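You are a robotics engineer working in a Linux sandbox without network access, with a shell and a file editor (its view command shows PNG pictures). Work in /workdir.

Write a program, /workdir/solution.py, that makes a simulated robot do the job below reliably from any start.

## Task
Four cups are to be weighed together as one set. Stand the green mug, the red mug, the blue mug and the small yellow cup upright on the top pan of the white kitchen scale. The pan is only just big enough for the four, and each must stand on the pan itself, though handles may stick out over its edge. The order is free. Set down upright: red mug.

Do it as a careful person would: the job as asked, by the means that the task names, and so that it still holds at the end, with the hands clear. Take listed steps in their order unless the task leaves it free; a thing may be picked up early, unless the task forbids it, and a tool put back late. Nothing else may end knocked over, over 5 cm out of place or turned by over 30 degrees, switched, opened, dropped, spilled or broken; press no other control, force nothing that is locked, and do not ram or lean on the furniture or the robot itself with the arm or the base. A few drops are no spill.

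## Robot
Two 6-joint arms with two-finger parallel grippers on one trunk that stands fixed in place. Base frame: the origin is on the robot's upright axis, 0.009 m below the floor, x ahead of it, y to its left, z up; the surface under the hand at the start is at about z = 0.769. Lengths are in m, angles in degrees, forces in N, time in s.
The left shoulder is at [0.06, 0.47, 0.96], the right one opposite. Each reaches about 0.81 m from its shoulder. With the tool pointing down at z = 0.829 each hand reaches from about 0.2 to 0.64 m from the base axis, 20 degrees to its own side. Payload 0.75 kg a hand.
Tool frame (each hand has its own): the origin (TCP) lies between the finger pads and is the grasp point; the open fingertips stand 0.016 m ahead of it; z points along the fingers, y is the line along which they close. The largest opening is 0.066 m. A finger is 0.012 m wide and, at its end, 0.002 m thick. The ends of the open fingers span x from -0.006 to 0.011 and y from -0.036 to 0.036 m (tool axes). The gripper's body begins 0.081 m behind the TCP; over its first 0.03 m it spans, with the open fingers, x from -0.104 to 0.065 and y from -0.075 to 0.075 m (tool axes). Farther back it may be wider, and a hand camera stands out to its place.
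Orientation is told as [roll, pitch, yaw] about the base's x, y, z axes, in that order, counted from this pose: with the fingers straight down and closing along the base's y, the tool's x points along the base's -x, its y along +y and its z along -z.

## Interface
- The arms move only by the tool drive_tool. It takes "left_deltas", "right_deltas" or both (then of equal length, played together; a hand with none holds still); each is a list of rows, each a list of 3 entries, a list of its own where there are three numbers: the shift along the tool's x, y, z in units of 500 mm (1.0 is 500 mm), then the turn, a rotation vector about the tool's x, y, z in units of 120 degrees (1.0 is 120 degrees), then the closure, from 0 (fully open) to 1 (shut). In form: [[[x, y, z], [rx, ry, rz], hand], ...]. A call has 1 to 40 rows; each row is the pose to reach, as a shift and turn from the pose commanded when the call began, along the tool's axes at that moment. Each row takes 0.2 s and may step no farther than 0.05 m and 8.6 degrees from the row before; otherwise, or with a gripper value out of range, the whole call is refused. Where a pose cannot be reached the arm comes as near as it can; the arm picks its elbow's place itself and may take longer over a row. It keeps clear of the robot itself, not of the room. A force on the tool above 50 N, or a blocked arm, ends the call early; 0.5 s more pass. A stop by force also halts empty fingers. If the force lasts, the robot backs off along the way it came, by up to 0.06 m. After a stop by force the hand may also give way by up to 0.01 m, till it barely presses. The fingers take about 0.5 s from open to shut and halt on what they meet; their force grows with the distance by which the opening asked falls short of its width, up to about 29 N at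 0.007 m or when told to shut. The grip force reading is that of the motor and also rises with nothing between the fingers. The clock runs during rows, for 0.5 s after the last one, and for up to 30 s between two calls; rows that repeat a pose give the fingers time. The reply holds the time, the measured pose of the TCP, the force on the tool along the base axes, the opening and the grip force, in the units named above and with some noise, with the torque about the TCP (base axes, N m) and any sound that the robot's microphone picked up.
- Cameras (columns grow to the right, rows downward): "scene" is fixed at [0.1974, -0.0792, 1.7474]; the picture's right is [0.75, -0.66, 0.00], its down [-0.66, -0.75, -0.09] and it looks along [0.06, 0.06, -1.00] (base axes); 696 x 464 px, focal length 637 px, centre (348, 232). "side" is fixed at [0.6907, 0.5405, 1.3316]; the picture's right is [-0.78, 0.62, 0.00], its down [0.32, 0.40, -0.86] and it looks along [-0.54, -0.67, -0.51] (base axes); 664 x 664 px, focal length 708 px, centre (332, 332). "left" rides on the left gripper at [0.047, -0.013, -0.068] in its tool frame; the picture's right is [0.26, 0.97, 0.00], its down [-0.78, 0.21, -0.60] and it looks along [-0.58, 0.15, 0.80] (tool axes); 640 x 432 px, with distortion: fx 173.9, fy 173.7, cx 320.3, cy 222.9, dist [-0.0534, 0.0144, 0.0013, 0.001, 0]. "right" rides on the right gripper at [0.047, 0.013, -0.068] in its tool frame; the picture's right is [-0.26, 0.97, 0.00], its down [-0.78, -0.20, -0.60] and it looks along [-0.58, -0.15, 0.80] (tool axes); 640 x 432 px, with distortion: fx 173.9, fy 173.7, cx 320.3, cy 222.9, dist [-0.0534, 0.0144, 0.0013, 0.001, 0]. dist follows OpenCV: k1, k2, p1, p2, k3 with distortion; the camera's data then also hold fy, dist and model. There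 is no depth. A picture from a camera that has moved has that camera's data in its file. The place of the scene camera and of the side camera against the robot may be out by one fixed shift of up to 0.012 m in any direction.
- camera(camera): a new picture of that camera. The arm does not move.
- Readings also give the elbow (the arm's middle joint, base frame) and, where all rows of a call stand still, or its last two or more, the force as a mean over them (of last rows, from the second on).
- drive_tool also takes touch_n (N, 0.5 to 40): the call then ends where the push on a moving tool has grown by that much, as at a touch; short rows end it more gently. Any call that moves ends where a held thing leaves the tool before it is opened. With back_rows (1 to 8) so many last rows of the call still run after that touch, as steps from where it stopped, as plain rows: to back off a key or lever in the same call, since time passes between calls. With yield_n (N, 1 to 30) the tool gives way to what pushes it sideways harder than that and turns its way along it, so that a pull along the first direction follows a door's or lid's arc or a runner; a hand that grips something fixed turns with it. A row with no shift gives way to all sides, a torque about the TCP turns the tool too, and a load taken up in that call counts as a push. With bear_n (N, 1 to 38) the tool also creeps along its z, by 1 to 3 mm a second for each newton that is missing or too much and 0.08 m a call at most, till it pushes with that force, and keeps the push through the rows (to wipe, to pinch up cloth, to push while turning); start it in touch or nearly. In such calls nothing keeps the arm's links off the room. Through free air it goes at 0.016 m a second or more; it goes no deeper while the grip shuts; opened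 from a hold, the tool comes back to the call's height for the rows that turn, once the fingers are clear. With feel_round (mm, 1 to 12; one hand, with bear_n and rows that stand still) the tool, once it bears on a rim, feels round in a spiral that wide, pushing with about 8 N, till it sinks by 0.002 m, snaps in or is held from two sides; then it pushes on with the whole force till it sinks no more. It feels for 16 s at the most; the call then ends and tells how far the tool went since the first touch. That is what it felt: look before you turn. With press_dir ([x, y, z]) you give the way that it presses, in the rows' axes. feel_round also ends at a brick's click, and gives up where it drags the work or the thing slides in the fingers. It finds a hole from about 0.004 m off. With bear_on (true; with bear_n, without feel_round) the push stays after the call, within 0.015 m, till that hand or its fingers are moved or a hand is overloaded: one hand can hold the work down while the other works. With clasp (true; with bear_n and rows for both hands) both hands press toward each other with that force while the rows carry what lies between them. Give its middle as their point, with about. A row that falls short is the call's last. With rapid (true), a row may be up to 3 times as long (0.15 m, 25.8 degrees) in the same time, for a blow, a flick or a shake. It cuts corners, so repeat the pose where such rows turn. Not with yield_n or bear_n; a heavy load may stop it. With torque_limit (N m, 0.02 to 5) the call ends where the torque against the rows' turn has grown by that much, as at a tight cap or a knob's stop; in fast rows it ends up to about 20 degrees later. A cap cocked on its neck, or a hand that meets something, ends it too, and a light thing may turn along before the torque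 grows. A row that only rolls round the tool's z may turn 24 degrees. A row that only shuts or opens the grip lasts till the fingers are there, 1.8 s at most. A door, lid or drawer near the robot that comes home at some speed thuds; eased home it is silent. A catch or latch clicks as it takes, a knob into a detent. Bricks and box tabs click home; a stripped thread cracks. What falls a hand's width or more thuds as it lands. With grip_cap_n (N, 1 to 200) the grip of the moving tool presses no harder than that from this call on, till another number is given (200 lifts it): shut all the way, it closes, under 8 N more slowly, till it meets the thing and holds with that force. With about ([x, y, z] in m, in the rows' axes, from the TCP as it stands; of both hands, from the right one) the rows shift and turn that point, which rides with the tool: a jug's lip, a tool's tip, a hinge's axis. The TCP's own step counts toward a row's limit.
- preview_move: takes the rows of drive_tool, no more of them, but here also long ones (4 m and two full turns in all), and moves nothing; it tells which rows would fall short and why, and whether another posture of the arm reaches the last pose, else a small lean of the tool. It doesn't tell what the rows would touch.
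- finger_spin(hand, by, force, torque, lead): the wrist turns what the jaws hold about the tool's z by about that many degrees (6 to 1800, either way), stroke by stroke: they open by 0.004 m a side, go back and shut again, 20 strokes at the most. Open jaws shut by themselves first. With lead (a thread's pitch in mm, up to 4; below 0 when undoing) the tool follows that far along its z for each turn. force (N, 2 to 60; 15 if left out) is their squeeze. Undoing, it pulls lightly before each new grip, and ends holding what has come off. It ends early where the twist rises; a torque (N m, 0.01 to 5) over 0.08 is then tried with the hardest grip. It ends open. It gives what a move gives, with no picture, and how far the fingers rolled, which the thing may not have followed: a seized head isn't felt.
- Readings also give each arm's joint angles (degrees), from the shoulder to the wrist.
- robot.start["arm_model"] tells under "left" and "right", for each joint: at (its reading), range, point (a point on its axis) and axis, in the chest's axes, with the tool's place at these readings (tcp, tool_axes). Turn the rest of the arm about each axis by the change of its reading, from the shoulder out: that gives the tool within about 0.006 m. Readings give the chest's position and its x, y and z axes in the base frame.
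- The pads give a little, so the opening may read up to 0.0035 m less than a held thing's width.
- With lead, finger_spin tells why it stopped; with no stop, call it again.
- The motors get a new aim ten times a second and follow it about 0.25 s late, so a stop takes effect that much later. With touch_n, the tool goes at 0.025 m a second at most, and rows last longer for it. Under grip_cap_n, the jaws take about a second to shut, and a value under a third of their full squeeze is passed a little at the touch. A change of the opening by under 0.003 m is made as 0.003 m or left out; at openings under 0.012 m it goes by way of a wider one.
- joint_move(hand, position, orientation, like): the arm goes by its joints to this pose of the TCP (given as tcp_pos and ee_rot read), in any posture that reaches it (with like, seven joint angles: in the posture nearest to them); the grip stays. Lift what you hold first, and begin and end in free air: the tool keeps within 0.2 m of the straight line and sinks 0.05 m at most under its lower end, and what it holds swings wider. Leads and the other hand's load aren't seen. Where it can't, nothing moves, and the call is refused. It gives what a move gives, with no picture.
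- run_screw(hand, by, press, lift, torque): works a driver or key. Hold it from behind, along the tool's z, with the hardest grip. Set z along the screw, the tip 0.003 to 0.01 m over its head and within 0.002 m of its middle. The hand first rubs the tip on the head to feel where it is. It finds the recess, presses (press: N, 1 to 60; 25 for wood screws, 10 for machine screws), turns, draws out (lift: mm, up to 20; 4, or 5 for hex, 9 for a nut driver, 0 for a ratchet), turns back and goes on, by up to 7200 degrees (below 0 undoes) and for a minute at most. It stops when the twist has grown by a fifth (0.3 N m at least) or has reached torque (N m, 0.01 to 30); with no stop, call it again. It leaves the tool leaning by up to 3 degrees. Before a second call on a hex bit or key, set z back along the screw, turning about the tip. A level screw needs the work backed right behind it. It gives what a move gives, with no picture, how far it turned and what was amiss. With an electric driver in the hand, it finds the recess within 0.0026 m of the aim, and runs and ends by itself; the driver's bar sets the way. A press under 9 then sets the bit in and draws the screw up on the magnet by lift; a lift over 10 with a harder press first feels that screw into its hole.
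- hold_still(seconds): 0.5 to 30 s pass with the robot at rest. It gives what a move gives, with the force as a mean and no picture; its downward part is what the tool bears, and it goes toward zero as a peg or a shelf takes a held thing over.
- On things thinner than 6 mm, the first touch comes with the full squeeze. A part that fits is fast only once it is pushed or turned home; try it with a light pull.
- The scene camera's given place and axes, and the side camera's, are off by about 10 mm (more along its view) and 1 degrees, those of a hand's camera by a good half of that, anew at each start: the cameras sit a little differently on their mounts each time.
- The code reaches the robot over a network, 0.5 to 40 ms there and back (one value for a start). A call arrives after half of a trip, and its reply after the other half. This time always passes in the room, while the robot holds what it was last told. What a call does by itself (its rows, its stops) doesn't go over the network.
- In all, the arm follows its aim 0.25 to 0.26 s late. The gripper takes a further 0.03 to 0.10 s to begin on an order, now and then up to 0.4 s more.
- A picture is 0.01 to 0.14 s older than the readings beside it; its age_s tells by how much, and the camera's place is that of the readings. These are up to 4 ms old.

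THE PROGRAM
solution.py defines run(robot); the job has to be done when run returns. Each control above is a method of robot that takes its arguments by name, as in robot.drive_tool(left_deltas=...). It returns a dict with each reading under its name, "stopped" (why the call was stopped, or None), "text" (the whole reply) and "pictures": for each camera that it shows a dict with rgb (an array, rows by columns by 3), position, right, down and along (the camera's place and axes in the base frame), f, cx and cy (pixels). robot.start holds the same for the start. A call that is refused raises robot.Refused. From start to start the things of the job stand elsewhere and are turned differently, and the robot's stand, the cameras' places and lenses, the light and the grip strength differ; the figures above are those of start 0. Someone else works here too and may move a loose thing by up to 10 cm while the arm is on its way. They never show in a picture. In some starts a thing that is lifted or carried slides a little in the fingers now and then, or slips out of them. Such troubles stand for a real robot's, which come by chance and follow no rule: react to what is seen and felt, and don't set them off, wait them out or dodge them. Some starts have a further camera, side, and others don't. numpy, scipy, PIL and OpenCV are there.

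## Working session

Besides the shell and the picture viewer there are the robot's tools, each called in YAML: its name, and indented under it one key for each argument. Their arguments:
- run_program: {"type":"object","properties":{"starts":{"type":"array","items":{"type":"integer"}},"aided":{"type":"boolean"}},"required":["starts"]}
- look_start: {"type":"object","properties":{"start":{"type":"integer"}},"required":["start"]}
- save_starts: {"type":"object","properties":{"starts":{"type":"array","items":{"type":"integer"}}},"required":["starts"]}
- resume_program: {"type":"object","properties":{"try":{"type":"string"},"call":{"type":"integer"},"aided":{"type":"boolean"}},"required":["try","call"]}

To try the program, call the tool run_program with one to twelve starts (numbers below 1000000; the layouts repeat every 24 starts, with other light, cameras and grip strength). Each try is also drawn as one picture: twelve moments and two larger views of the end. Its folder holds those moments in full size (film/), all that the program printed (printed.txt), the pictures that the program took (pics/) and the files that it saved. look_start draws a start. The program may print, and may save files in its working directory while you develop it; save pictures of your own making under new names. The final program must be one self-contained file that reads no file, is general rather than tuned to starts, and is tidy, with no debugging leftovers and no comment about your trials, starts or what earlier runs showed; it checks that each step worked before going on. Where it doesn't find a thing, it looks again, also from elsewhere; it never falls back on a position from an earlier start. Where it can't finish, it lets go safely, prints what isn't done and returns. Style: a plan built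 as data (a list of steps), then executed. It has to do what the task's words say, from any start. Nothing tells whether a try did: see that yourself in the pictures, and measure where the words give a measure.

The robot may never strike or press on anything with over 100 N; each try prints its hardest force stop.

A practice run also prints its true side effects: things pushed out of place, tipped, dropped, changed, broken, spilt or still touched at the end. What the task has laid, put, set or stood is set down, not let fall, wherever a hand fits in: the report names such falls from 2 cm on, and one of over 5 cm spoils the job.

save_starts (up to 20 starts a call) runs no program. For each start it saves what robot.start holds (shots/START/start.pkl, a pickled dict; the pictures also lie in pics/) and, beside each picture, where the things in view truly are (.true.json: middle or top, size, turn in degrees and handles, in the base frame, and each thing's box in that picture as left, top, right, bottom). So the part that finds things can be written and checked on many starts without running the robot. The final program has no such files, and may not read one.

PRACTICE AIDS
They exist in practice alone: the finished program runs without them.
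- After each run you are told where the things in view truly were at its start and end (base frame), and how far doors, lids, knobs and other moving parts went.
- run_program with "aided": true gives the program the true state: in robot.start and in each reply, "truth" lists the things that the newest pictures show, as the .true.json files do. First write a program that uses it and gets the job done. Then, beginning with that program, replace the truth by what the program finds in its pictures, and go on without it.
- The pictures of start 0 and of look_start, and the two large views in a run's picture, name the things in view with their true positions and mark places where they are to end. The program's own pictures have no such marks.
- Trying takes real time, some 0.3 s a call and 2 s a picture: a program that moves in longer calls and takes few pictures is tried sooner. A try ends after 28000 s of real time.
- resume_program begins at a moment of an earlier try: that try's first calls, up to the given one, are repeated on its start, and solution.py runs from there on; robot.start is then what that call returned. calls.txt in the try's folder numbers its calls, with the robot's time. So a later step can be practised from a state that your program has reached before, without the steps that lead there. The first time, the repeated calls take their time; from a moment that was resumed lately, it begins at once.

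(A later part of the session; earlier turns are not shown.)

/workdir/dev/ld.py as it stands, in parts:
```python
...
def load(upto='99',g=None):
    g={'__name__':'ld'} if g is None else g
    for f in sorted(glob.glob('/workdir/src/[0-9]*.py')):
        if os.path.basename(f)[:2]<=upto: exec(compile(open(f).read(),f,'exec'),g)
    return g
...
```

```bash
cd /workdir; cat src/50_world.py; cat dev/ld.py dev/viz.py dev/a8.py dev/k0.py dev/k1.py dev/e3.py dev/mm.py
```

```text
# ----------------------------------------------------------------------------------------------
# What is known: one Gaussian belief over the places of the things and the errors of the robot's
# joints and cameras. Each picture refines it by laying the things' outlines on its edges.
# ----------------------------------------------------------------------------------------------

SCENE_CAMERA_DOUBT = [0.012] * 3 + [1.0 * DEG] * 3
MOUNT_DOUBT = [0.005] * 3 + [0.6 * DEG] * 3
JOINT_DOUBT = np.array([1.5, 1.5, 1.5, 2.5, 2.5, 2.5]) * DEG
JOINT_PLAY = np.array([0.5, 0.3, 0.3, 0.8, 0.8, 1.0]) * DEG
EDGE_NOISE = 1.2        # pixels; generous, as neighbouring points err alike
BLOCKS = {"table": 1, "mat": 3, "scale": 3, **{name: 3 for name in CUPS}, "held": 6, "scene": 6, "bloom": 1,
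          **{hand + part: 6 for hand in HANDS for part in (" joints", " mount")}}
SPAN = {name: slice(end - size, end) for (name, size), end in zip(BLOCKS.items(), np.cumsum(list(BLOCKS.values())))}


@dataclass
class Hold:
    """A cup in a hand, and its pose in the tool's frame as the grasp was meant."""
    cup: str
    hand: str
    pose: np.ndarray


class World:
    def __init__(self, start):
        size = sum(BLOCKS.values())
        self.state, self.spread = np.zeros(size), np.eye(size) * 1e-12
        self.found = set()
        self.hold = None
        self.ground = {name: 0.0 for name in CUPS}      # height over the table of what each cup stands on
        self.told_mount, self.read_joints = {}, {}
        self.reset("table", [TABLE_HEIGHT], 0.012)
        self.reset("scene", 0, SCENE_CAMERA_DOUBT)
        for hand in HANDS:
            self.reset(hand + " joints", 0, JOINT_DOUBT)
            self.reset(hand + " mount", 0, MOUNT_DOUBT)
            self.told_mount[hand] = inverse(read_pose(start, hand)) @ camera_pose(start["pictures"][hand])
            self.read_joints[hand] = joints_for(hand, read_pose(start, hand))

    def __getitem__(self, name):
        return self.state[SPAN[name]]

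    def reset(self, name, value, doubt):
        self.state[SPAN[name]] = value
        self.spread[SPAN[name], :] = self.spread[:, SPAN[name]] = 0
        self.loosen(name, doubt)

    def loosen(self, name, doubt):
        self.spread[SPAN[name], SPAN[name]] += np.eye(BLOCKS[name]) * np.square(doubt)

    def arm_moved(self, hand, joints):
        """Takes a new reading; play and sag make the joints' errors drift with the way gone."""
        way = np.abs(joints - self.read_joints[hand])
        self.loosen(hand + " joints", np.hypot(np.minimum(way, JOINT_PLAY), 0.01 * way))
        self.read_joints[hand] = joints

    # Poses, by the belief or by a trial state

    def tool(self, hand, state=None):
        state = self.state if state is None else state
        return tool_pose(hand, self.read_joints[hand] + state[SPAN[hand + " joints"]])

    def pose(self, name, state=None):
        """Pose of a thing or a hand. The mat's and the scale's frames lie on the table, a cup's in its base."""
        state = self.state if state is None else state
        if name in HANDS:
            return self.tool(name, state)
        if self.hold and name == self.hold.cup:
            return self.tool(self.hold.hand, state) @ self.hold.pose @ nudge(state[SPAN["held"]])
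        x, y, yaw = state[SPAN[name]]
        return flat_frame(x, y, state[SPAN["table"]][0] + self.ground.get(name, 0), yaw)

    def eye(self, view, state=None):
        """True pose of the view's camera."""
        state = self.state if state is None else state
        if view.camera in HANDS:
            return self.tool(view.camera, state) @ self.told_mount[view.camera] @ nudge(state[SPAN[view.camera + " mount"]])
        return view.told_pose @ nudge(state[SPAN["scene"]])

    def ground_at(self, xy):
        for name, half, top in (("scale", PLATE_HALF, PLATE_TOP), ("mat", MAT_HALF + 0.02, MAT_TOP)):
            if name in self.found and (np.abs(apply(inverse(self.pose(name)), [*xy, 0])[:2]) < half).all():
                return top
        return 0.0

    # Laying outlines on a picture

    def hidden(self, view, points, owner=None, margin=0.003):
        """Which points (base frame) the cups, the scale or the fingers hide from the view's camera."""
        eye, hidden = self.eye(view)[:3, 3], np.zeros(len(points), bool)
        for name in self.found - {"mat"} | {view.camera} & set(HANDS):
            back = inverse(self.pose(name))
            own_eye, own_points = apply(back, eye), apply(back, points)
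            if name in HANDS:
                hidden |= behind_fingers(view.opening, own_eye, own_points, margin)
            elif name == "scale":
                hidden |= behind_plate(own_eye, own_points, margin)
            else:
                if name != owner:
                    hidden |= behind_body(CUPS[name], own_eye, own_points, margin)
                if CUPS[name].is_mug:
                    hidden |= behind_handle(own_eye, own_points, margin, 1.6 if name == owner else 1.0)
        return hidden

    def outlines(self, view, with_grid):
        """The contours that the view should show, as pairs of a thing's name and a contour."""
        camera = self.eye(view)
        for name in sorted(self.found):
            pose = self.pose(name)
            eye = apply(inverse(pose), camera[:3, 3])
            if name == "scale":
                contours = [slab_contour(PLATE_OUTLINE, PLATE_TOP, PLATE_THICKNESS, eye, "white")]
            elif name == "mat":
                contours = [slab_contour(MAT_OUTLINE, MAT_TOP, MAT_TOP, eye, "mat")] + [GRID] * with_grid
            else:
                contours = cup_contours(name, eye)
            for contour in contours:
                keep = np.flatnonzero(view.holds(view.pixels(apply(inverse(camera) @ pose, contour.points))))
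                if contour is GRID:
                    keep = keep[np.argsort(np.linalg.norm(contour.points[keep] - eye, axis=1))[:1800:3]]
                keep = keep[~self.hidden(view, apply(pose, contour.points[keep]), name)]
                if len(keep):
                    yield name, Contour(contour.points[keep], contour.along[keep], contour.outward[keep], contour.kind)
        if view.camera in HANDS and view.opening > 0.05:
            for contour in finger_contours(view.opening):
                yield view.camera, contour

    def seen_poses(self, view, state):
        back = inverse(self.eye(view, state))
        return {name: back @ self.pose(name, state) for name in self.found | {view.camera} & set(HANDS)}

    def match(self, view, spread, least_reach, with_grid):
        """Finds the edges near the outlines. Gives, per point, the offset in pixels, how that depends on
        the state, the edge's quality, the reach searched and the thing's name."""
        poses = self.seen_poses(view, self.state)
        trials = [self.seen_poses(view, self.state + 1e-6 * step) for step in np.eye(len(self.state))]
        slopes = {name: np.array([trial[name] - pose for trial in trials]) / 1e-6 for name, pose in poses.items()}
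        rows = []
        for name, contour in self.outlines(view, with_grid):
            pose = poses[name]
            points = apply(pose, contour.points)
            pixels = view.pixels(points)
            lens = np.stack([view.pixels(points + 1e-6 * axis) - pixels for axis in np.eye(3)], -1) / 1e-6
            along, outward = (np.einsum("nij,nj->ni", lens, v @ pose[:3, :3].T) for v in (contour.along, contour.outward))
            normals = unit(along[:, ::-1] * (1, -1))
            across = (normals * outward).sum(1)
            normals *= np.where(across < 0, -1, 1)[:, None]
            pull = np.einsum("ni,nij->nj", normals, lens)
            slope = np.einsum("ni,kij,nj->nk", pull, slopes[name][:, :3], np.c_[contour.points, np.ones(len(pull))],
                              optimize=True)
            slope[:, SPAN["bloom"]] = {"white": 1, "dark": -1}.get(contour.kind, 0)
            reach = np.clip(3 * np.sqrt(((slope @ spread) * slope).sum(1)), least_reach, 40)
            pixels = pixels + normals * (slope[:, SPAN["bloom"]] * self["bloom"])
            keep = view.holds(pixels)
            if contour.kind == "grid":
                reach = np.minimum(reach, 0.4 * GRID_PITCH * np.abs(across))
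                keep &= GRID_PITCH * np.abs(across) > 6
            if keep.any():
                cell = GRID_PITCH * np.linalg.norm(along[keep], axis=1)
                offset, quality = view.find_edges(contour.kind, pixels[keep], normals[keep], reach[keep], cell)
                rows.append((offset, slope[keep], quality, reach[keep], np.full(keep.sum(), name)))
                self.debug.append((name, contour.kind, pixels[keep], normals[keep], offset, quality))
        return [np.concatenate(part) for part in zip(*rows)]

    def refine(self, view):
        """Updates the belief by a picture. Gives, for each thing, how many of its outline's points
        should show and the share of them that lie on an edge."""
        self.reset("bloom", 0, 0.4)
        prior, stiffness = self.state.copy(), np.linalg.inv(self.spread)
        spread, information = self.spread, stiffness
        for shrink, least_reach, with_grid in ((1, 6, 0), (0.6, 6, 0), (0.3, 5, 0), (0.1, 4, 0), (0, 3, 0), (0, 3, 1), (0, 2.5, 1)):
            self.debug = []
            matches = self.match(view, shrink ** 2 * self.spread + spread * (shrink < 1), least_reach, with_grid)
            if not matches:
                return {}
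            offset, slope, quality, reach, names = matches
            step = np.zeros_like(prior)
            for tolerance in (0.7, 0.5, 0.35, 0.25, 0.2, 0.2):
                miss = offset - slope @ step
                weight = (quality > 0.25) * quality / (1 + (miss / (tolerance * reach + 0.2)) ** 2) ** 2
                weight /= EDGE_NOISE ** 2 + (0.1 * reach) ** 2
                information = stiffness + slope.T @ (weight[:, None] * slope)
                step = np.linalg.solve(information, slope.T @ (weight * offset) + stiffness @ (prior - self.state))
            self.state = self.state + step
            spread = np.linalg.inv(information)
        self.spread = (spread + spread.T) / 2
        on_edge = (quality > 0.25) & (np.abs(offset - slope @ step) < 1.2)
        return {name: (int((names == name).sum()), on_edge[names == name].mean()) for name in set(names.tolist())}

import glob, pickle, json, os, sys, time
def load(upto='99',g=None):
    g={'__name__':'ld'} if g is None else g
    for f in sorted(glob.glob('/workdir/src/[0-9]*.py')):
        if os.path.basename(f)[:2]<=upto: exec(compile(open(f).read(),f,'exec'),g)
    return g
def truth(s):
    th={}
    for f in glob.glob(f'/workdir/shots/{s}/pics/*.true.json'):
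        for t in json.load(open(f))['things']: th[(t['name'],tuple(t.get('centre',t.get('top'))))]=t
    return list(th.values())
def layout(tr):
    """true places from a truth list (red/green told apart by side of the scale, at the start)"""
    import numpy as np
    out={}
    for t in tr:
        n=t['name']
        if n=='kitchen scale pan':
            a=np.radians(t['yaw']); out['scale']=np.array([t['top'][0]+0.018*np.sin(a),t['top'][1]-0.018*np.cos(a),a]); out['table']=t['top'][2]-0.021
    for t in tr:
        n=t['name']
        if n=='kitchen scale': out['scale']=np.array([*t['centre'][:2],np.radians(t['yaw'])])
    sc=out['scale']; c,s=np.cos(sc[2]),np.sin(sc[2])
    out['mat']=np.array([sc[0]+.135*c-.01*s,sc[1]+.135*s+.01*c,sc[2]])
    for t in tr:
        n=t['name']
        if n=='weighing cup': out['yellow']=np.array([*t['centre'][:2],0.])
        if 'mug' in n:
            a=np.radians(t['yaw']); p=np.array(t['centre'][:2])-0.019*np.array([np.cos(a),np.sin(a)])
            k='blue' if n!='mug' else 'green' if (p-sc[:2])@[-s,c]>0 else 'red'
            out[k]=np.array([*p,a])
    return out
import cv2, numpy as np
def draw(view,dbg,sc=2,gamma=0.7):
    im=cv2.resize((255*(view.rgb[:,:,::-1]/255)**gamma).astype(np.uint8),None,fx=sc,fy=sc,interpolation=cv2.INTER_CUBIC)
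    for name,kind,px,n,off,q in dbg:
        for p,nn,o,qq in zip(px,n,off,q):
            c=(0,0,255) if qq<=.25 else (0,255,255) if abs(o)>1.2 else (255,0,255) if kind!='grid' else (255,255,255)
            cv2.circle(im,tuple(np.round(((p+.5)*sc-.5)*16).astype(int)),16,c,-1,cv2.LINE_AA,4)
    return im
import sys; sys.path.insert(0,'/workdir/dev')
from ld import *; load('50',globals()); from viz import *
np.set_printoptions(linewidth=200,precision=2,suppress=True)
s=int(sys.argv[1])
st=pickle.load(open(f'/workdir/shots/{s}/start.pkl','rb')); L=layout(truth(s))
log=pickle.load(open(f'/workdir/runs/006_start{s}/log.pkl','rb'))
W=World(st); W.reset('table',L['table'],.0005)
for k in ['mat','scale',*CUPS]: W.reset(k,L[k],[.001,.001,.01]); W.found.add(k)
ims=[]
for e in log:
    if 'pic' not in e: continue
    h=e['hand']; v=View(h,e['pic'],e['read'][h+'_opening']); t=time.time()
    q=joints_for(h,v.told_pose@inverse(W.told_mount[h])); W.arm_moved(h,q)
    r=W.refine(v)
    print(h[0],(q/DEG).round().astype(int),W[h+' joints']/DEG,(W[h+' mount']*[1e3,1e3,1e3,57,57,57]).round(1),W['bloom'],' '.join(f'{k[0]}{n}:{x:.2f}' for k,(n,x) in sorted(r.items())),round(time.time()-t,1))
    ims.append(draw(v,W.debug,1.4))
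cv2.imwrite('/workdir/dev/p.png',np.vstack([np.hstack([ims[int(i)] for i in sys.argv[2+2*k:4+2*k]]) for k in range(2)]))
import numpy as np, pickle, time
from scipy.spatial.transform import Rotation as Rot
R0=np.diag([-1.,1.,-1.])
def rx(a): c,s=np.cos(a),np.sin(a); return np.array([[1,0,0],[0,c,-s],[0,s,c]])
def ry(a): c,s=np.cos(a),np.sin(a); return np.array([[c,0,s],[0,1,0],[-s,0,c]])
def rz(a): c,s=np.cos(a),np.sin(a); return np.array([[c,-s,0],[s,c,0],[0,0,1]])
def rpy2R(e): return Rot.from_euler('xyz',e,degrees=True).as_matrix()@R0
def R2rpy(R): return Rot.from_matrix(R@R0).as_euler('xyz',degrees=True)
def T(R,p):
    M=np.eye(4); M[:3,:3]=R; M[:3,3]=p; return M
SH={'left':np.array([0.06,0.47,0.96]),'right':np.array([0.06,-0.47,0.96])}
L1=np.hypot(.3,.06); A1=np.arctan2(.06,.3); L2=.3; L3=.2
# q: az, shoulder, elbow, roll, pitch, spin (unified convention)
def fk(hand,q):
    R=rz(q[0])@ry(q[1]); p=SH[hand]+R@[.06,0,.3]
    R=R@ry(q[2]); p=p+R@[0,0,L2]
    R=R@rz(q[3])@ry(q[4])@rz(q[5]); p=p+R@[0,0,L3]
    return T(R,p)
def ik(hand,M):
    w=M[:3,3]-L3*M[:3,2]-SH[hand]
    az=np.arctan2(w[1],w[0]); r=np.hypot(w[0],w[1]); d=np.hypot(r,w[2])
    c=(d*d-L1*L1-L2*L2)/(2*L1*L2)
    c=np.clip(c,-1,1)
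    b=np.arccos(c)
    a=np.arctan2(r,w[2])-np.arctan2(L2*np.sin(b),L1+L2*np.cos(b))
    q1=a-A1; q2=b+A1
    W=(rz(az)@ry(q1+q2)).T@M[:3,:3]
    q4=np.arccos(np.clip(W[2,2],-1,1)); q3=np.arctan2(W[1,2],W[0,2]); q5=np.arctan2(W[2,1],-W[2,0])
    return np.array([az,q1,q2,q3,q4,q5])
def pose(r,hand): return T(rpy2R(r[hand+'_ee_rot']),r[hand+'_tcp_pos'])
class Arm:
    def __init__(s,robot,hand,log):
        s.robot=robot; s.hand=hand; s.r=robot.start; s.cmd=pose(s.r,hand); s.grip=0.; s.log=log
    def rec(s,r,tag):
        s.r=r; s.log.append(dict(tag=tag,hand=s.hand,cmd=s.cmd.copy(),grip=s.grip,**{k:v for k,v in r.items() if k not in('pictures','text','truth')}))
    def jump(s,M,tag='jump'):
        r=s.robot.joint_move(hand=s.hand,position=[float(x) for x in M[:3,3]],orientation=[float(x) for x in R2rpy(M[:3,:3])]); s.cmd=M.copy(); s.rec(r,tag)
    def go(s,M,step=0.03,grip=None,hold=1,tag='go',**kw):
        if grip is not None: s.grip=grip
        D=np.linalg.inv(s.cmd)@M; rv=Rot.from_matrix(D[:3,:3]).as_rotvec(degrees=True)
        n=int(max(1,np.ceil(np.linalg.norm(D[:3,3])/step),np.ceil(np.linalg.norm(rv)/7)))
        rows=[[(D[:3,3]*(i+1)/n/.5).tolist(),(rv*(i+1)/n/120).tolist(),float(s.grip)] for i in range(n)]
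        rows+=[rows[-1]]*hold
        r=s.robot.drive_tool(**{s.hand+'_deltas':rows},**kw); s.cmd=M.copy(); s.rec(r,tag); return r
    def shot(s,cam=None,tag='pic'):
        cam=cam or s.hand
        r=s.robot.camera(camera=cam)
        s.log.append(dict(tag=tag,cam=cam,hand=s.hand,pic=r['pictures'][cam],truth=r.get('truth'),read=dict(s.r,pictures=None,truth=None),cmd=s.cmd.copy()))
        return r
def toolR(phi,lean,tilt=0.):
    """closing axis y along azimuth phi; lean: tip swings toward -x_tool (away from camera)"""
    return rz(phi-np.pi/2)@R0@ry(-lean)@rx(tilt)
def things(r):
    out={}
    tr=r['truth']; tr=tr['things'] if isinstance(tr,dict) and 'things' in tr else tr
    return tr
def cupsof(tr):
    c=[]
    for t in tr:
        if 'mug' in t['name'] or t['name']=='weighing cup':
            p=np.array(t['centre'])
            if 'mug' in t['name']:
                h=np.array(t['handles'][0])-p; h[2]=0; p=p-0.019*h/np.linalg.norm(h)
            c.append((t['name'],p.round(4).tolist(),t['yaw'],t['tilt'],t['foot_top_z']))
    return c
def run(robot):
    log=[]; D=np.radians; rng=np.random.default_rng(int(robot.start['left_tcp_pos'][0]*1e4))
    A={h:Arm(robot,h,log) for h in ['left','right']}
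    for h,sg in [('left',1),('right',-1)]:
        A[h].jump(T(rpy2R([0,0,0]),[0.3,0.55*sg,1.1]))
    for h,sg in [('left',1),('right',-1)]:
        a=A[h]
        a.jump(T(rpy2R([0,-25,-20*sg]),[0.42,0.3*sg,1.08]))
        for g in [0,1/3,2/3,1,0]:
            a.go(a.cmd,grip=g,hold=3)
            if len(log)<12 or g>0 or True: a.shot(tag='finger')
        for k in range(7):
            while True:
                p=np.array([rng.uniform(.25,.55),sg*rng.uniform(-.1,.3),rng.uniform(.93,.96)])
                az=np.arctan2(p[1]-SH[h][1],p[0]-SH[h][0])
                M=T(toolR(az+np.pi/2+rng.uniform(-1.2,1.2),D(rng.uniform(0,20))),p); q=ik(h,M)
                if q[2]>D(35): break
            a.jump(M)
            for i in range(8):
                q=q+D([1.5,4,2.5,2,2,2])*rng.choice([-1,1],6)*rng.uniform(.7,1.2,6)*(1 if i else -1)
                if i%2==0: q0=ik(h,M); q=q0+np.clip(q-q0,-D(4),D(2))
                if fk(h,q)[2,3]<0.91: q[1]-=D(5)
                a.go(fk(h,q),step=0.02,tag='rand')
                if i in(3,7): a.shot(tag='rand')
        a.jump(T(rpy2R([0,0,0]),[0.3,0.55*sg,1.1]))
    pickle.dump(log,open('log.pkl','wb'))
import sys, cv2, numpy as np
# usage: mm.py out cols scale files...
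out,cols,sc=sys.argv[1],int(sys.argv[2]),float(sys.argv[3])
ims=[]
for f in sys.argv[4:]:
    im=cv2.imread(f); im=cv2.resize(im,(int(640*sc),int(432*sc)),interpolation=cv2.INTER_AREA if sc<1 else cv2.INTER_CUBIC)
    cv2.putText(im,'/'.join(f.split('/')[-3:])[-34:].replace('pics/','').replace('.png',''),(3,14),0,0.45,(0,255,255),1); ims.append(im)
while len(ims)%cols: ims.append(ims[0]*0)
cv2.imwrite(out,np.vstack([np.hstack(ims[i:i+cols]) for i in range(0,len(ims),cols)]))
```

```bash
cd /workdir; export OMP_NUM_THREADS=1; python3 dev/a8.py 12 0 5 9 12; python3 - <<'E'
import json,glob
for f in sorted(glob.glob('shots/12/pics/*.true.json'))[:2]:
    print(f); 
    for t in json.load(open(f))['things']: print(t)
E
```

```text
l [-27  -9 100   3  65  -7] [ 1.    1.61 -0.34 -1.07  1.19  0.24] [ -2.1   3.3 -24.5   0.1  -0.1  -0.5] [0.18] l80:0.97 m229:0.85 s254:0.99 0.2
l [-27  -9 100   3  65  -7] [ 0.99  1.72 -0.59 -1.07  1.38  0.26] [ -2.1   3.3 -24.5   0.2  -0.1  -0.5] [0.2] m234:0.85 s254:0.99 0.2
l [-27  -9 100   3  65  -7] [ 0.99  1.74 -0.65 -1.07  1.42  0.29] [ -2.1   3.3 -24.6   0.2  -0.   -0.5] [0.2] m233:0.91 s254:0.99 0.2
l [-27  -9 100   3  65  -7] [ 1.    1.76 -0.68 -1.07  1.44  0.3 ] [ -2.1   3.3 -24.6   0.2  -0.   -0.5] [0.2] m255:0.89 s254:0.99 0.2
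l [-27  -8 100   3  65  -7] [ 0.99  1.83 -0.69 -1.03  1.36  0.29] [ -2.2   3.6 -25.1   0.2  -0.1  -0.6] [0.19] l80:0.96 m237:0.86 s254:0.99 0.2
l [-52  24  84   7  67 -35] [ 1.12  1.38 -0.33 -0.48  1.44  0.2 ] [ -2.    3.7 -25.2   0.2  -0.2  -0.6] [0.16] b87:0.72 g64:0.53 l80:0.94 m214:0.85 s175:0.98 y65:0.74 0.2
l [-52  25  85   6  66 -31] [ 1.13  1.3  -0.22 -0.44  1.35  0.2 ] [ -2.    3.8 -25.4   0.3  -0.1  -0.6] [0.17] b106:0.61 g60:0.48 l80:0.93 m213:0.85 s167:0.98 y72:0.67 0.2
l [-52  10  87  -1  67  21] [ 1.18  1.49 -0.18 -1.05  1.25  0.63] [ -2.1   3.7 -25.4   0.2  -0.1  -0.6] [0.09] b97:0.71 l80:0.82 m334:0.81 s254:1.00 y90:0.47 0.2
l [-52   9  96  -6  67  18] [ 1.12  1.27  0.17 -1.01  1.08  0.77] [ -2.2   3.8 -25.4   0.3  -0.1  -0.7] [0.21] b69:0.67 g91:0.54 l80:0.93 m337:0.85 s205:1.00 y118:0.63 0.3
l [-36  10  87   1  74  32] [ 1.09  1.25  0.25 -0.96  0.73  0.55] [ -2.2   3.8 -25.4   0.3  -0.1  -0.7] [0.18] b9:0.89 g95:0.65 l80:0.96 m231:0.86 s156:1.00 y118:0.75 0.2
l [-36  22  89  -1  71  40] [ 0.92  1.14  0.11 -0.82  0.82  0.34] [ -2.2   3.8 -25.4   0.3  -0.1  -0.7] [0.23] g108:0.64 l80:0.79 m323:0.85 s162:1.00 y56:0.62 0.2
l [-65  20  79  -9  58  36] [ 0.81  1.41 -0.29 -0.88  1.34  0.39] [ -2.2   3.8 -25.4   0.3  -0.1  -0.7] [0.41] b173:0.54 l80:0.42 m150:0.71 r149:0.86 s164:1.00 0.2
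l [-58  26  76 -11  58  31] [ 1.16  1.46 -0.58 -1.45  1.67  1.06] [ -2.2   3.8 -25.4   0.3  -0.1  -0.7] [0.09] b169:0.55 l80:0.80 m145:0.77 r68:0.66 s215:0.96 0.2
l [-36  32  67  11  64 -55] [ 1.06  1.79 -1.29 -0.68  1.84  0.38] [ -2.5   3.7 -25.3   0.2   0.1  -0.7] [0.03] l80:0.97 m477:0.78 s50:0.94 0.2
l [-33  32  72  16  66 -54] [ 1.14  1.81 -1.3  -0.61  1.9   0.34] [ -2.5   3.7 -25.3   0.2   0.1  -0.7] [-0.01] l80:0.85 m436:0.72 s15:0.53 0.2
l [-39  50  36   2  93 -64] [ 0.91  1.65 -1.35 -0.64  2.32  0.44] [ -2.5   3.6 -25.2   0.2   0.1  -0.7] [0.01] g40:0.68 l80:0.89 m374:0.86 s117:0.95 0.2
l [-41  49  35   1  90 -72] [ 0.83  1.71 -1.39 -0.52  2.28  0.39] [ -2.5   3.6 -25.2   0.2   0.1  -0.7] [-0.02] g75:0.60 l80:0.86 m324:0.82 s146:0.84 y47:1.00 0.2
l [-22  25  69  -7  69  19] [ 0.79  2.01 -1.78 -1.04  2.27  0.41] [ -2.4   3.6 -25.2   0.2   0.   -0.7] [0.07] b14:0.00 l80:0.84 m290:0.93 s225:1.00 0.2
l [-24  32  73  -4  69  19] [ 0.94  1.98 -1.71 -1.15  2.29  0.59] [ -2.4   3.6 -25.2   0.2   0.   -0.7] [0.12] b11:0.00 l80:0.75 m310:0.87 s146:0.99 0.2
r [ 27  -9 100  -3  65   8] [-0.53  0.99  0.39  0.39 -0.81 -2.2 ] [ -1.7   3.2 -11.4   0.3   0.2  -0.1] [-0.28] m253:0.99 r80:0.88 s254:0.97 0.2
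r [ 27  -9 100  -3  65   8] [-0.55  1.    0.38  0.41 -0.8  -2.22] [ -1.8   3.2 -11.4   0.3   0.2  -0.1] [-0.26] m252:0.96 s254:0.96 0.1
r [ 27  -9 100  -3  65   8] [-0.56  1.02  0.35  0.42 -0.78 -2.24] [ -1.8   3.2 -11.4   0.3   0.2  -0.1] [-0.26] m232:0.93 s254:0.97 0.1
r [ 27  -9 100  -3  65   8] [-0.57  1.03  0.34  0.43 -0.77 -2.25] [ -1.8   3.2 -11.4   0.3   0.2  -0.1] [-0.25] m274:0.87 s254:0.96 0.1
r [ 27  -9 100  -3  65   8] [-0.56  1.03  0.38  0.39 -0.88 -2.2 ] [ -1.8   3.4 -11.7   0.3   0.2  -0.1] [-0.27] m246:0.99 r80:0.85 s254:0.96 0.2
r [ 51  12  97   0  62 -19] [-0.46  0.96  0.36  0.09 -0.65 -2.06] [ -1.8   3.5 -11.8   0.4   0.2  -0.1] [-0.25] b135:0.49 m388:0.90 r39:0.51 r80:0.97 s216:0.99 0.2
r [ 48   0  98  -1  64 -18] [-0.46  0.96  0.45  0.21 -0.8  -2.05] [ -1.9   3.5 -11.9   0.4   0.2  -0.1] [-0.17] b174:0.45 m306:0.90 r42:0.60 r80:0.96 s220:1.00 y25:1.00 0.2
r [59 33 64  4 74 -6] [-0.27  0.73  0.41  0.04 -0.47 -1.9 ] [ -1.9   3.6 -11.9   0.4   0.2  -0.1] [-0.32] b53:0.15 m250:0.82 r80:0.96 s211:1.00 y87:0.72 0.2
r [55 36 63  2 78 -9] [-0.36  0.65  0.48  0.03 -0.48 -1.93] [ -1.9   3.6 -11.9   0.4   0.2  -0.1] [-0.27] b62:0.23 m306:0.84 r80:0.97 s215:1.00 0.2
r [47 14 95  2 68 19] [-0.26  0.65  1.18 -0.13 -1.48 -1.45] [ -2.    3.6 -12.    0.4   0.3  -0.1] [-0.] b158:0.49 g14:0.00 m181:0.74 r57:0.98 r80:0.78 s121:0.95 y69:1.00 0.2
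r [47 15 94 -2 67 16] [-0.2   0.65  1.2  -0.31 -1.47 -1.17] [ -2.    3.6 -12.    0.4   0.3  -0.1] [-0.13] b170:0.40 g3:0.00 m221:0.80 r46:0.96 r80:0.91 s140:0.98 y70:0.97 0.2
r [38 49 43  3 92 16] [-0.22  0.44  0.58  0.18 -0.48 -2.04] [ -1.4   3.4 -11.9   0.3  -0.1  -0.1] [-0.36] m339:0.89 r80:0.99 s181:0.94 0.2
r [35 47 39 -1 92 13] [-0.35  0.52  0.53  0.33 -0.58 -2.09] [ -1.4   3.4 -11.9   0.3  -0.1  -0.1] [-0.24] m320:0.87 r80:0.94 s159:1.00 0.2
r [ 46   2 108 -13  59  73] [-0.35  0.67  0.98 -0.52 -1.33 -1.35] [ -1.5   3.5 -11.9   0.3  -0.   -0.1] [-0.21] m222:0.88 r45:0.80 r80:0.95 s157:0.97 0.2
r [ 44   6 112 -16  63  69] [-0.27  0.64  0.93 -0.75 -1.16 -1.01] [ -1.5   3.5 -12.    0.3   0.   -0.1] [-0.05] m195:0.94 r32:0.97 r80:0.95 s94:0.97 0.2
r [ 36  -4 111  -2  67  42] [-0.2   0.53  1.28 -0.03 -1.51 -1.66] [ -1.6   3.5 -12.    0.3   0.   -0.1] [-0.26] b73:0.30 m177:1.00 r120:0.62 r80:0.95 s190:0.96 0.2
r [ 33   1 106  -1  66  41] [-0.23  0.53  1.09 -0.04 -1.38 -1.71] [ -1.6   3.5 -12.    0.3   0.   -0.1] [-0.17] b14:0.00 m210:0.97 r79:0.75 r80:0.93 s191:0.96 0.2
r [ 62  41  55 -14  73  52] [-0.38  0.4   0.96 -0.29 -0.94 -1.7 ] [ -1.6   3.5 -12.    0.3   0.   -0.1] [-0.16] b70:0.24 g13:0.00 m255:0.91 r4:0.00 r80:0.88 s215:0.96 y50:1.00 0.2
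r [ 59  40  57 -10  70  45] [-0.37  0.52  0.81 -0.16 -0.93 -1.82] [ -1.6   3.5 -12.    0.3   0.   -0.1] [-0.25] b58:0.10 g18:0.06 m302:0.91 r80:0.93 s217:0.96 y49:1.00 0.2
shots/12/pics/000_left.true.json
{'name': 'weighing cup', 'centre': [0.297, 0.11, 0.791], 'size': [0.074, 0.072, 0.05], 'yaw': 176.0, 'tilt': 0, 'foot_top_z': [0.766, 0.816], 'box': [244, 14, 311, 101]}
{'name': 'kitchen scale pan', 'top': [0.451, 0.017, 0.787], 'size': [0.146, 0.14], 'yaw': -3.0}
{'name': 'rinsing mug', 'centre': [0.29, -0.08, 0.813], 'size': [0.116, 0.078, 0.095], 'yaw': -93.0, 'tilt': 0, 'foot_top_z': [0.766, 0.861], 'handles': [[0.287, -0.134, 0.821]], 'box': [-99, -92, 175, 56]}
{'name': 'mug', 'centre': [0.282, -0.23, 0.813], 'size': [0.116, 0.078, 0.095], 'yaw': -93.0, 'tilt': 0, 'foot_top_z': [0.766, 0.861], 'handles': [[0.279, -0.284, 0.821]], 'box': [-192, -125, -56, -52]}
{'name': 'mug', 'centre': [0.303, 0.246, 0.813], 'size': [0.116, 0.078, 0.095], 'yaw': -3.0, 'tilt': 0, 'foot_top_z': [0.766, 0.861], 'handles': [[0.357, 0.244, 0.821]], 'box': [353, 30, 452, 155]}
{'name': 'kitchen scale', 'centre': [0.45, -0.001, 0.778], 'size': [0.17, 0.22, 0.018], 'yaw': -3.0, 'tilt': 0, 'foot_top_z': [0.769, 0.787], 'box': [108, 72, 276, 201]}
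{'name': 'white bowl', 'centre': [0.661, 0.123, 0.799], 'size': [0.151, 0.151, 0.061], 'yaw': -93.0, 'tilt': 0, 'foot_top_z': [0.769, 0.83], 'box': [230, 239, 295, 299]}
{'name': 'cutting mat', 'centre': [0.585, 0.002, 0.767], 'size': [0.6, 0.45, 0.003], 'yaw': -93.0, 'tilt': 0, 'foot_top_z': [0.766, 0.769], 'box': [-163, -62, 388, 313]}
{'name': 'plastic lump', 'centre': [0.612, 0.02, 0.774], 'corners': [[0.66, 0.013, 0.772], [0.584, 0.045, 0.772], [0.572, 0.004, 0.773], [0.659, 0.003, 0.772]], 'top_z': 0.782}
{'name': 'kitchen scale tare button', 'centre': [0.5, -0.09, 0.788], 'handles': [[0.5, -0.09, 0.789]], 'moves': 'slides', 'axis': [0.0, 0.0, -1.0], 'now': -0.0, 'shut_open': [0.0, 0.002], 'box': [141, 173, 154, 184]}
{'name': 'checked tea towel', 'centre': [0.66, 0.422, 0.777], 'corners': [[0.766, 0.334, 0.777], [0.77, 0.513, 0.781], [0.551, 0.512, 0.769], [0.556, 0.332, 0.779]], 'top_z': 0.801, 'own_corners': [[0.551, 0.512, 0.769], [0.548, 0.502, 0.775], [0.542, 0.496, 0.78], [0.562, 0.514, 0.784]], 'lies_open': 0.26, 'box': [334, 242, 417, 307]}
{'name': 'green bowl', 'centre': [0.618, -0.13, 0.799], 'size': [0.152, 0.152, 0.061], 'yaw': -93.0, 'tilt': 0, 'foot_top_z': [0.769, 0.83], 'box': [119, 197, 153, 205]}
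{'name': 'plastic roller', 'centre': [0.771, 0.157, 0.782], 'size': [0.2, 0.027, 0.027], 'yaw': -102.0, 'tilt': 9, 'foot_top_z': [0.767, 0.798], 'box': [275, 290, 308, 305]}
shots/12/pics/000_right.true.json
{'name': 'weighing cup', 'centre': [0.297, 0.11, 0.791], 'size': [0.074, 0.072, 0.05], 'yaw': 176.0, 'tilt': 0, 'foot_top_z': [0.766, 0.816], 'box': [425, 95, 482, 147]}
{'name': 'kitchen scale pan', 'top': [0.451, 0.017, 0.787], 'size': [0.146, 0.14], 'yaw': -3.0}
{'name': 'rinsing mug', 'centre': [0.29, -0.08, 0.813], 'size': [0.116, 0.078, 0.095], 'yaw': -93.0, 'tilt': 0, 'foot_top_z': [0.766, 0.861], 'handles': [[0.287, -0.134, 0.821]], 'box': [313, 115, 385, 173]}
{'name': 'mug', 'centre': [0.282, -0.23, 0.813], 'size': [0.116, 0.078, 0.095], 'yaw': -93.0, 'tilt': 0, 'foot_top_z': [0.766, 0.861], 'handles': [[0.279, -0.284, 0.821]], 'box': [234, 131, 298, 186]}
{'name': 'mug', 'centre': [0.303, 0.246, 0.813], 'size': [0.116, 0.078, 0.095], 'yaw': -3.0, 'tilt': 0, 'foot_top_z': [0.766, 0.861], 'handles': [[0.357, 0.244, 0.821]], 'box': [502, 22, 689, 146]}
{'name': 'kitchen scale', 'centre': [0.45, -0.001, 0.778], 'size': [0.17, 0.22, 0.018], 'yaw': -3.0, 'tilt': 0, 'foot_top_z': [0.769, 0.787], 'box': [337, 160, 441, 235]}
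{'name': 'white bowl', 'centre': [0.661, 0.123, 0.799], 'size': [0.151, 0.151, 0.061], 'yaw': -93.0, 'tilt': 0, 'foot_top_z': [0.769, 0.83], 'box': [405, 252, 423, 283]}
{'name': 'cutting mat', 'centre': [0.585, 0.002, 0.767], 'size': [0.6, 0.45, 0.003], 'yaw': -93.0, 'tilt': 0, 'foot_top_z': [0.766, 0.769], 'box': [262, 140, 540, 292]}
{'name': 'plastic lump', 'centre': [0.612, 0.02, 0.774], 'corners': [[0.66, 0.013, 0.772], [0.584, 0.045, 0.772], [0.572, 0.004, 0.773], [0.659, 0.003, 0.772]], 'top_z': 0.782, 'box': [385, 236, 403, 259]}
{'name': 'kitchen scale tare button', 'centre': [0.5, -0.09, 0.788], 'handles': [[0.5, -0.09, 0.789]], 'moves': 'slides', 'axis': [0.0, 0.0, -1.0], 'now': -0.0, 'shut_open': [0.0, 0.002], 'box': [349, 224, 356, 230]}
{'name': 'checked tea towel', 'centre': [0.66, 0.422, 0.777], 'corners': [[0.766, 0.334, 0.777], [0.77, 0.513, 0.781], [0.551, 0.512, 0.769], [0.556, 0.332, 0.779]], 'top_z': 0.801, 'own_corners': [[0.551, 0.512, 0.769], [0.548, 0.502, 0.775], [0.542, 0.496, 0.78], [0.562, 0.514, 0.784]], 'lies_open': 0.26, 'box': [543, 197, 608, 208]}
{'name': 'green bowl', 'centre': [0.618, -0.13, 0.799], 'size': [0.152, 0.152, 0.061], 'yaw': -93.0, 'tilt': 0, 'foot_top_z': [0.769, 0.83], 'box': [318, 241, 372, 286]}
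{'name': 'plastic roller', 'centre': [0.771, 0.157, 0.782], 'size': [0.2, 0.027, 0.027], 'yaw': -102.0, 'tilt': 9, 'foot_top_z': [0.767, 0.798], 'box': [403, 272, 413, 281]}
```

View /workdir/dev/p.png

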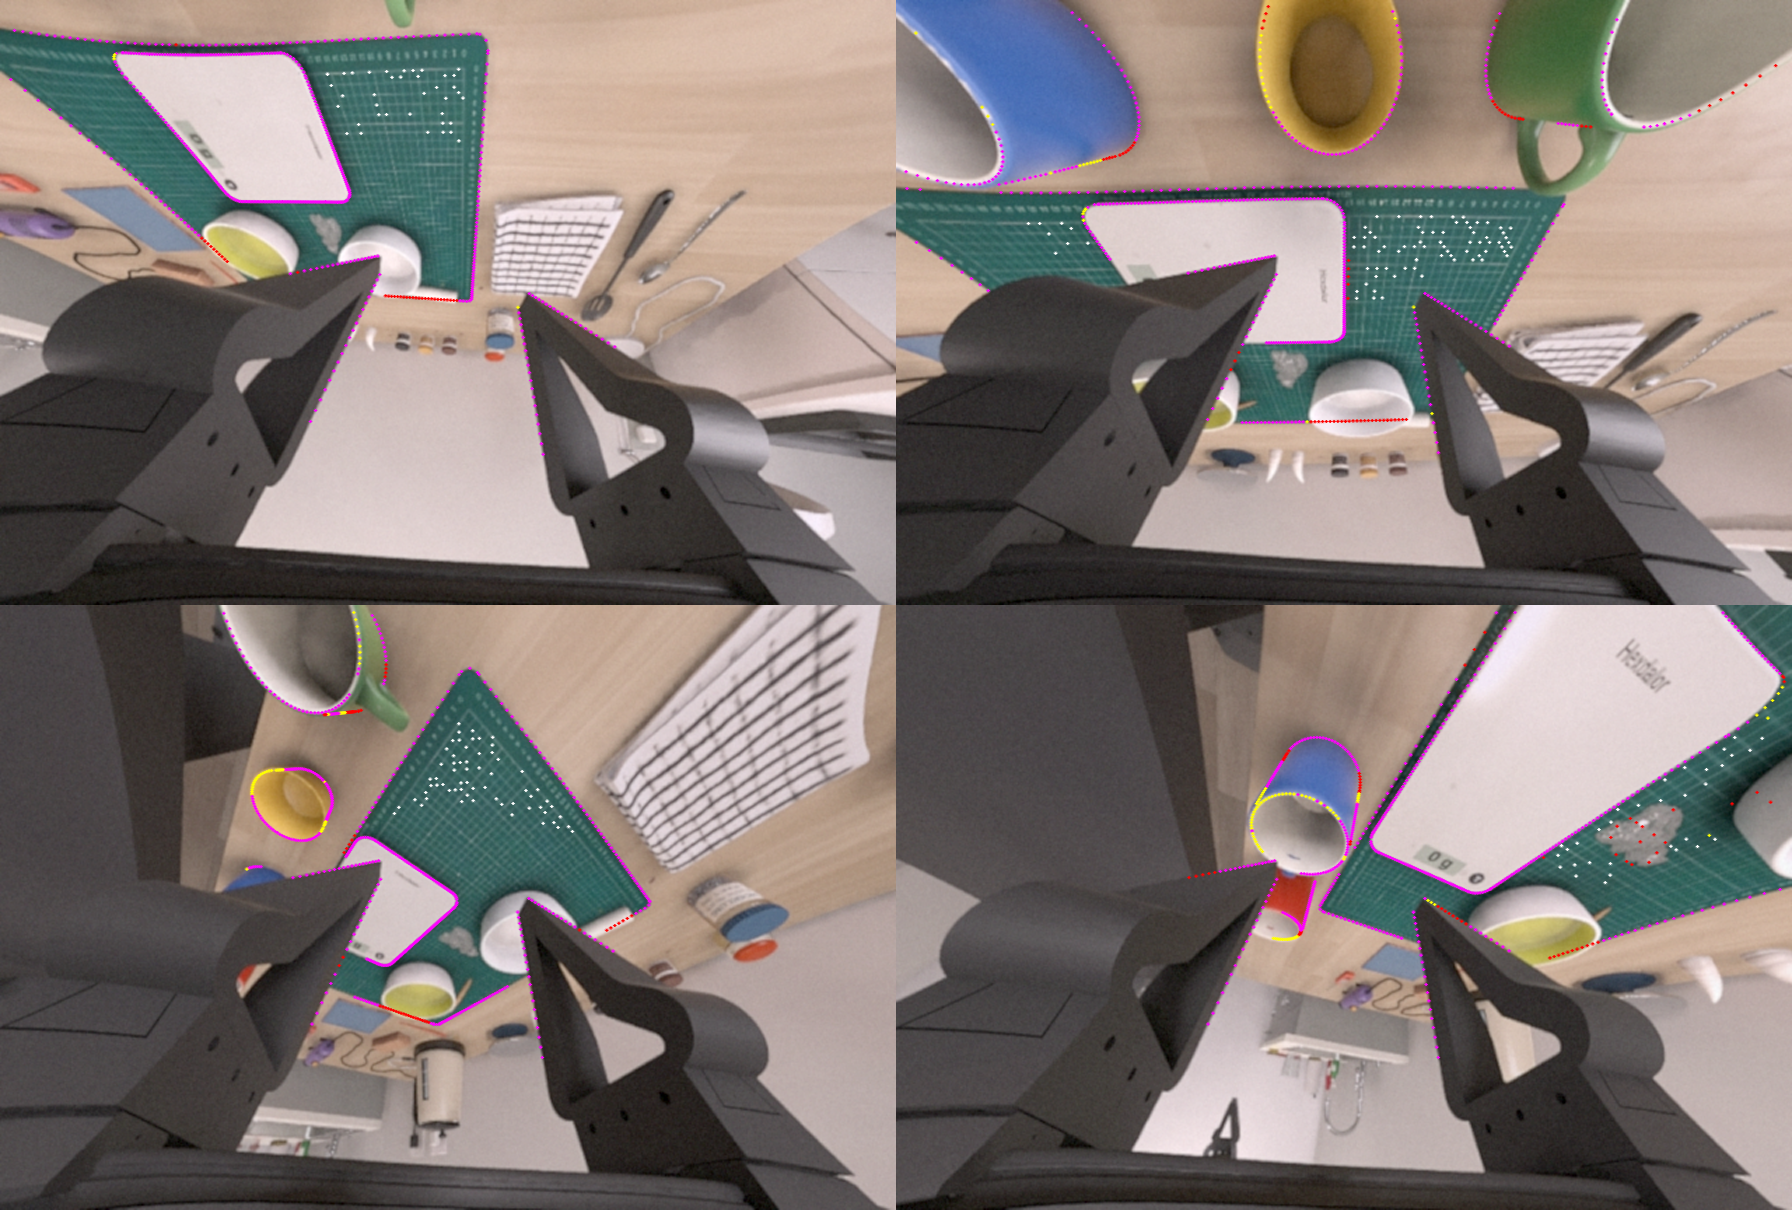

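```bash
cd /workdir; export OMP_NUM_THREADS=1; cat > dev/a9.py <<'E'
import sys; sys.path.insert(0,'/workdir/dev')
from ld import *; load('50',globals())
ims=[]
for s in range(40):
    for f in glob.glob(f'/workdir/shots/{s}/pics/*side.true.json'):
        im=cv2.imread(f.replace('.true.json','.png'))
        for t in json.load(open(f))['things']:
            if t['name']==sys.argv[1] and 'box' in t:
                l,tp,r,b=t['box']; c=((l+r)//2,(tp+b)//2); h=int(max(r-l,b-tp)*0.6)
                if c[0]-h>0 and c[1]-h>0 and c[0]+h<im.shape[1] and c[1]+h<im.shape[0]:
                    ims.append((h,cv2.resize(im[c[1]-h:c[1]+h,c[0]-h:c[0]+h],(300,300),interpolation=cv2.INTER_CUBIC)))
ims=[i for h,i in sorted(ims,key=lambda x:-x[0])[:10]]
cv2.imwrite(sys.argv[2],np.vstack([np.hstack(ims[:5]),np.hstack(ims[5:])]))
E
python3 dev/a9.py 'weighing cup' dev/m0.png; python3 dev/a9.py 'mug' dev/m1.png; python3 -c "
import cv2,numpy as np
cv2.imwrite('dev/p.png',np.vstack([cv2.imread('dev/m0.png'),cv2.imread('dev/m1.png')]))"
```

```text
(no output)
```

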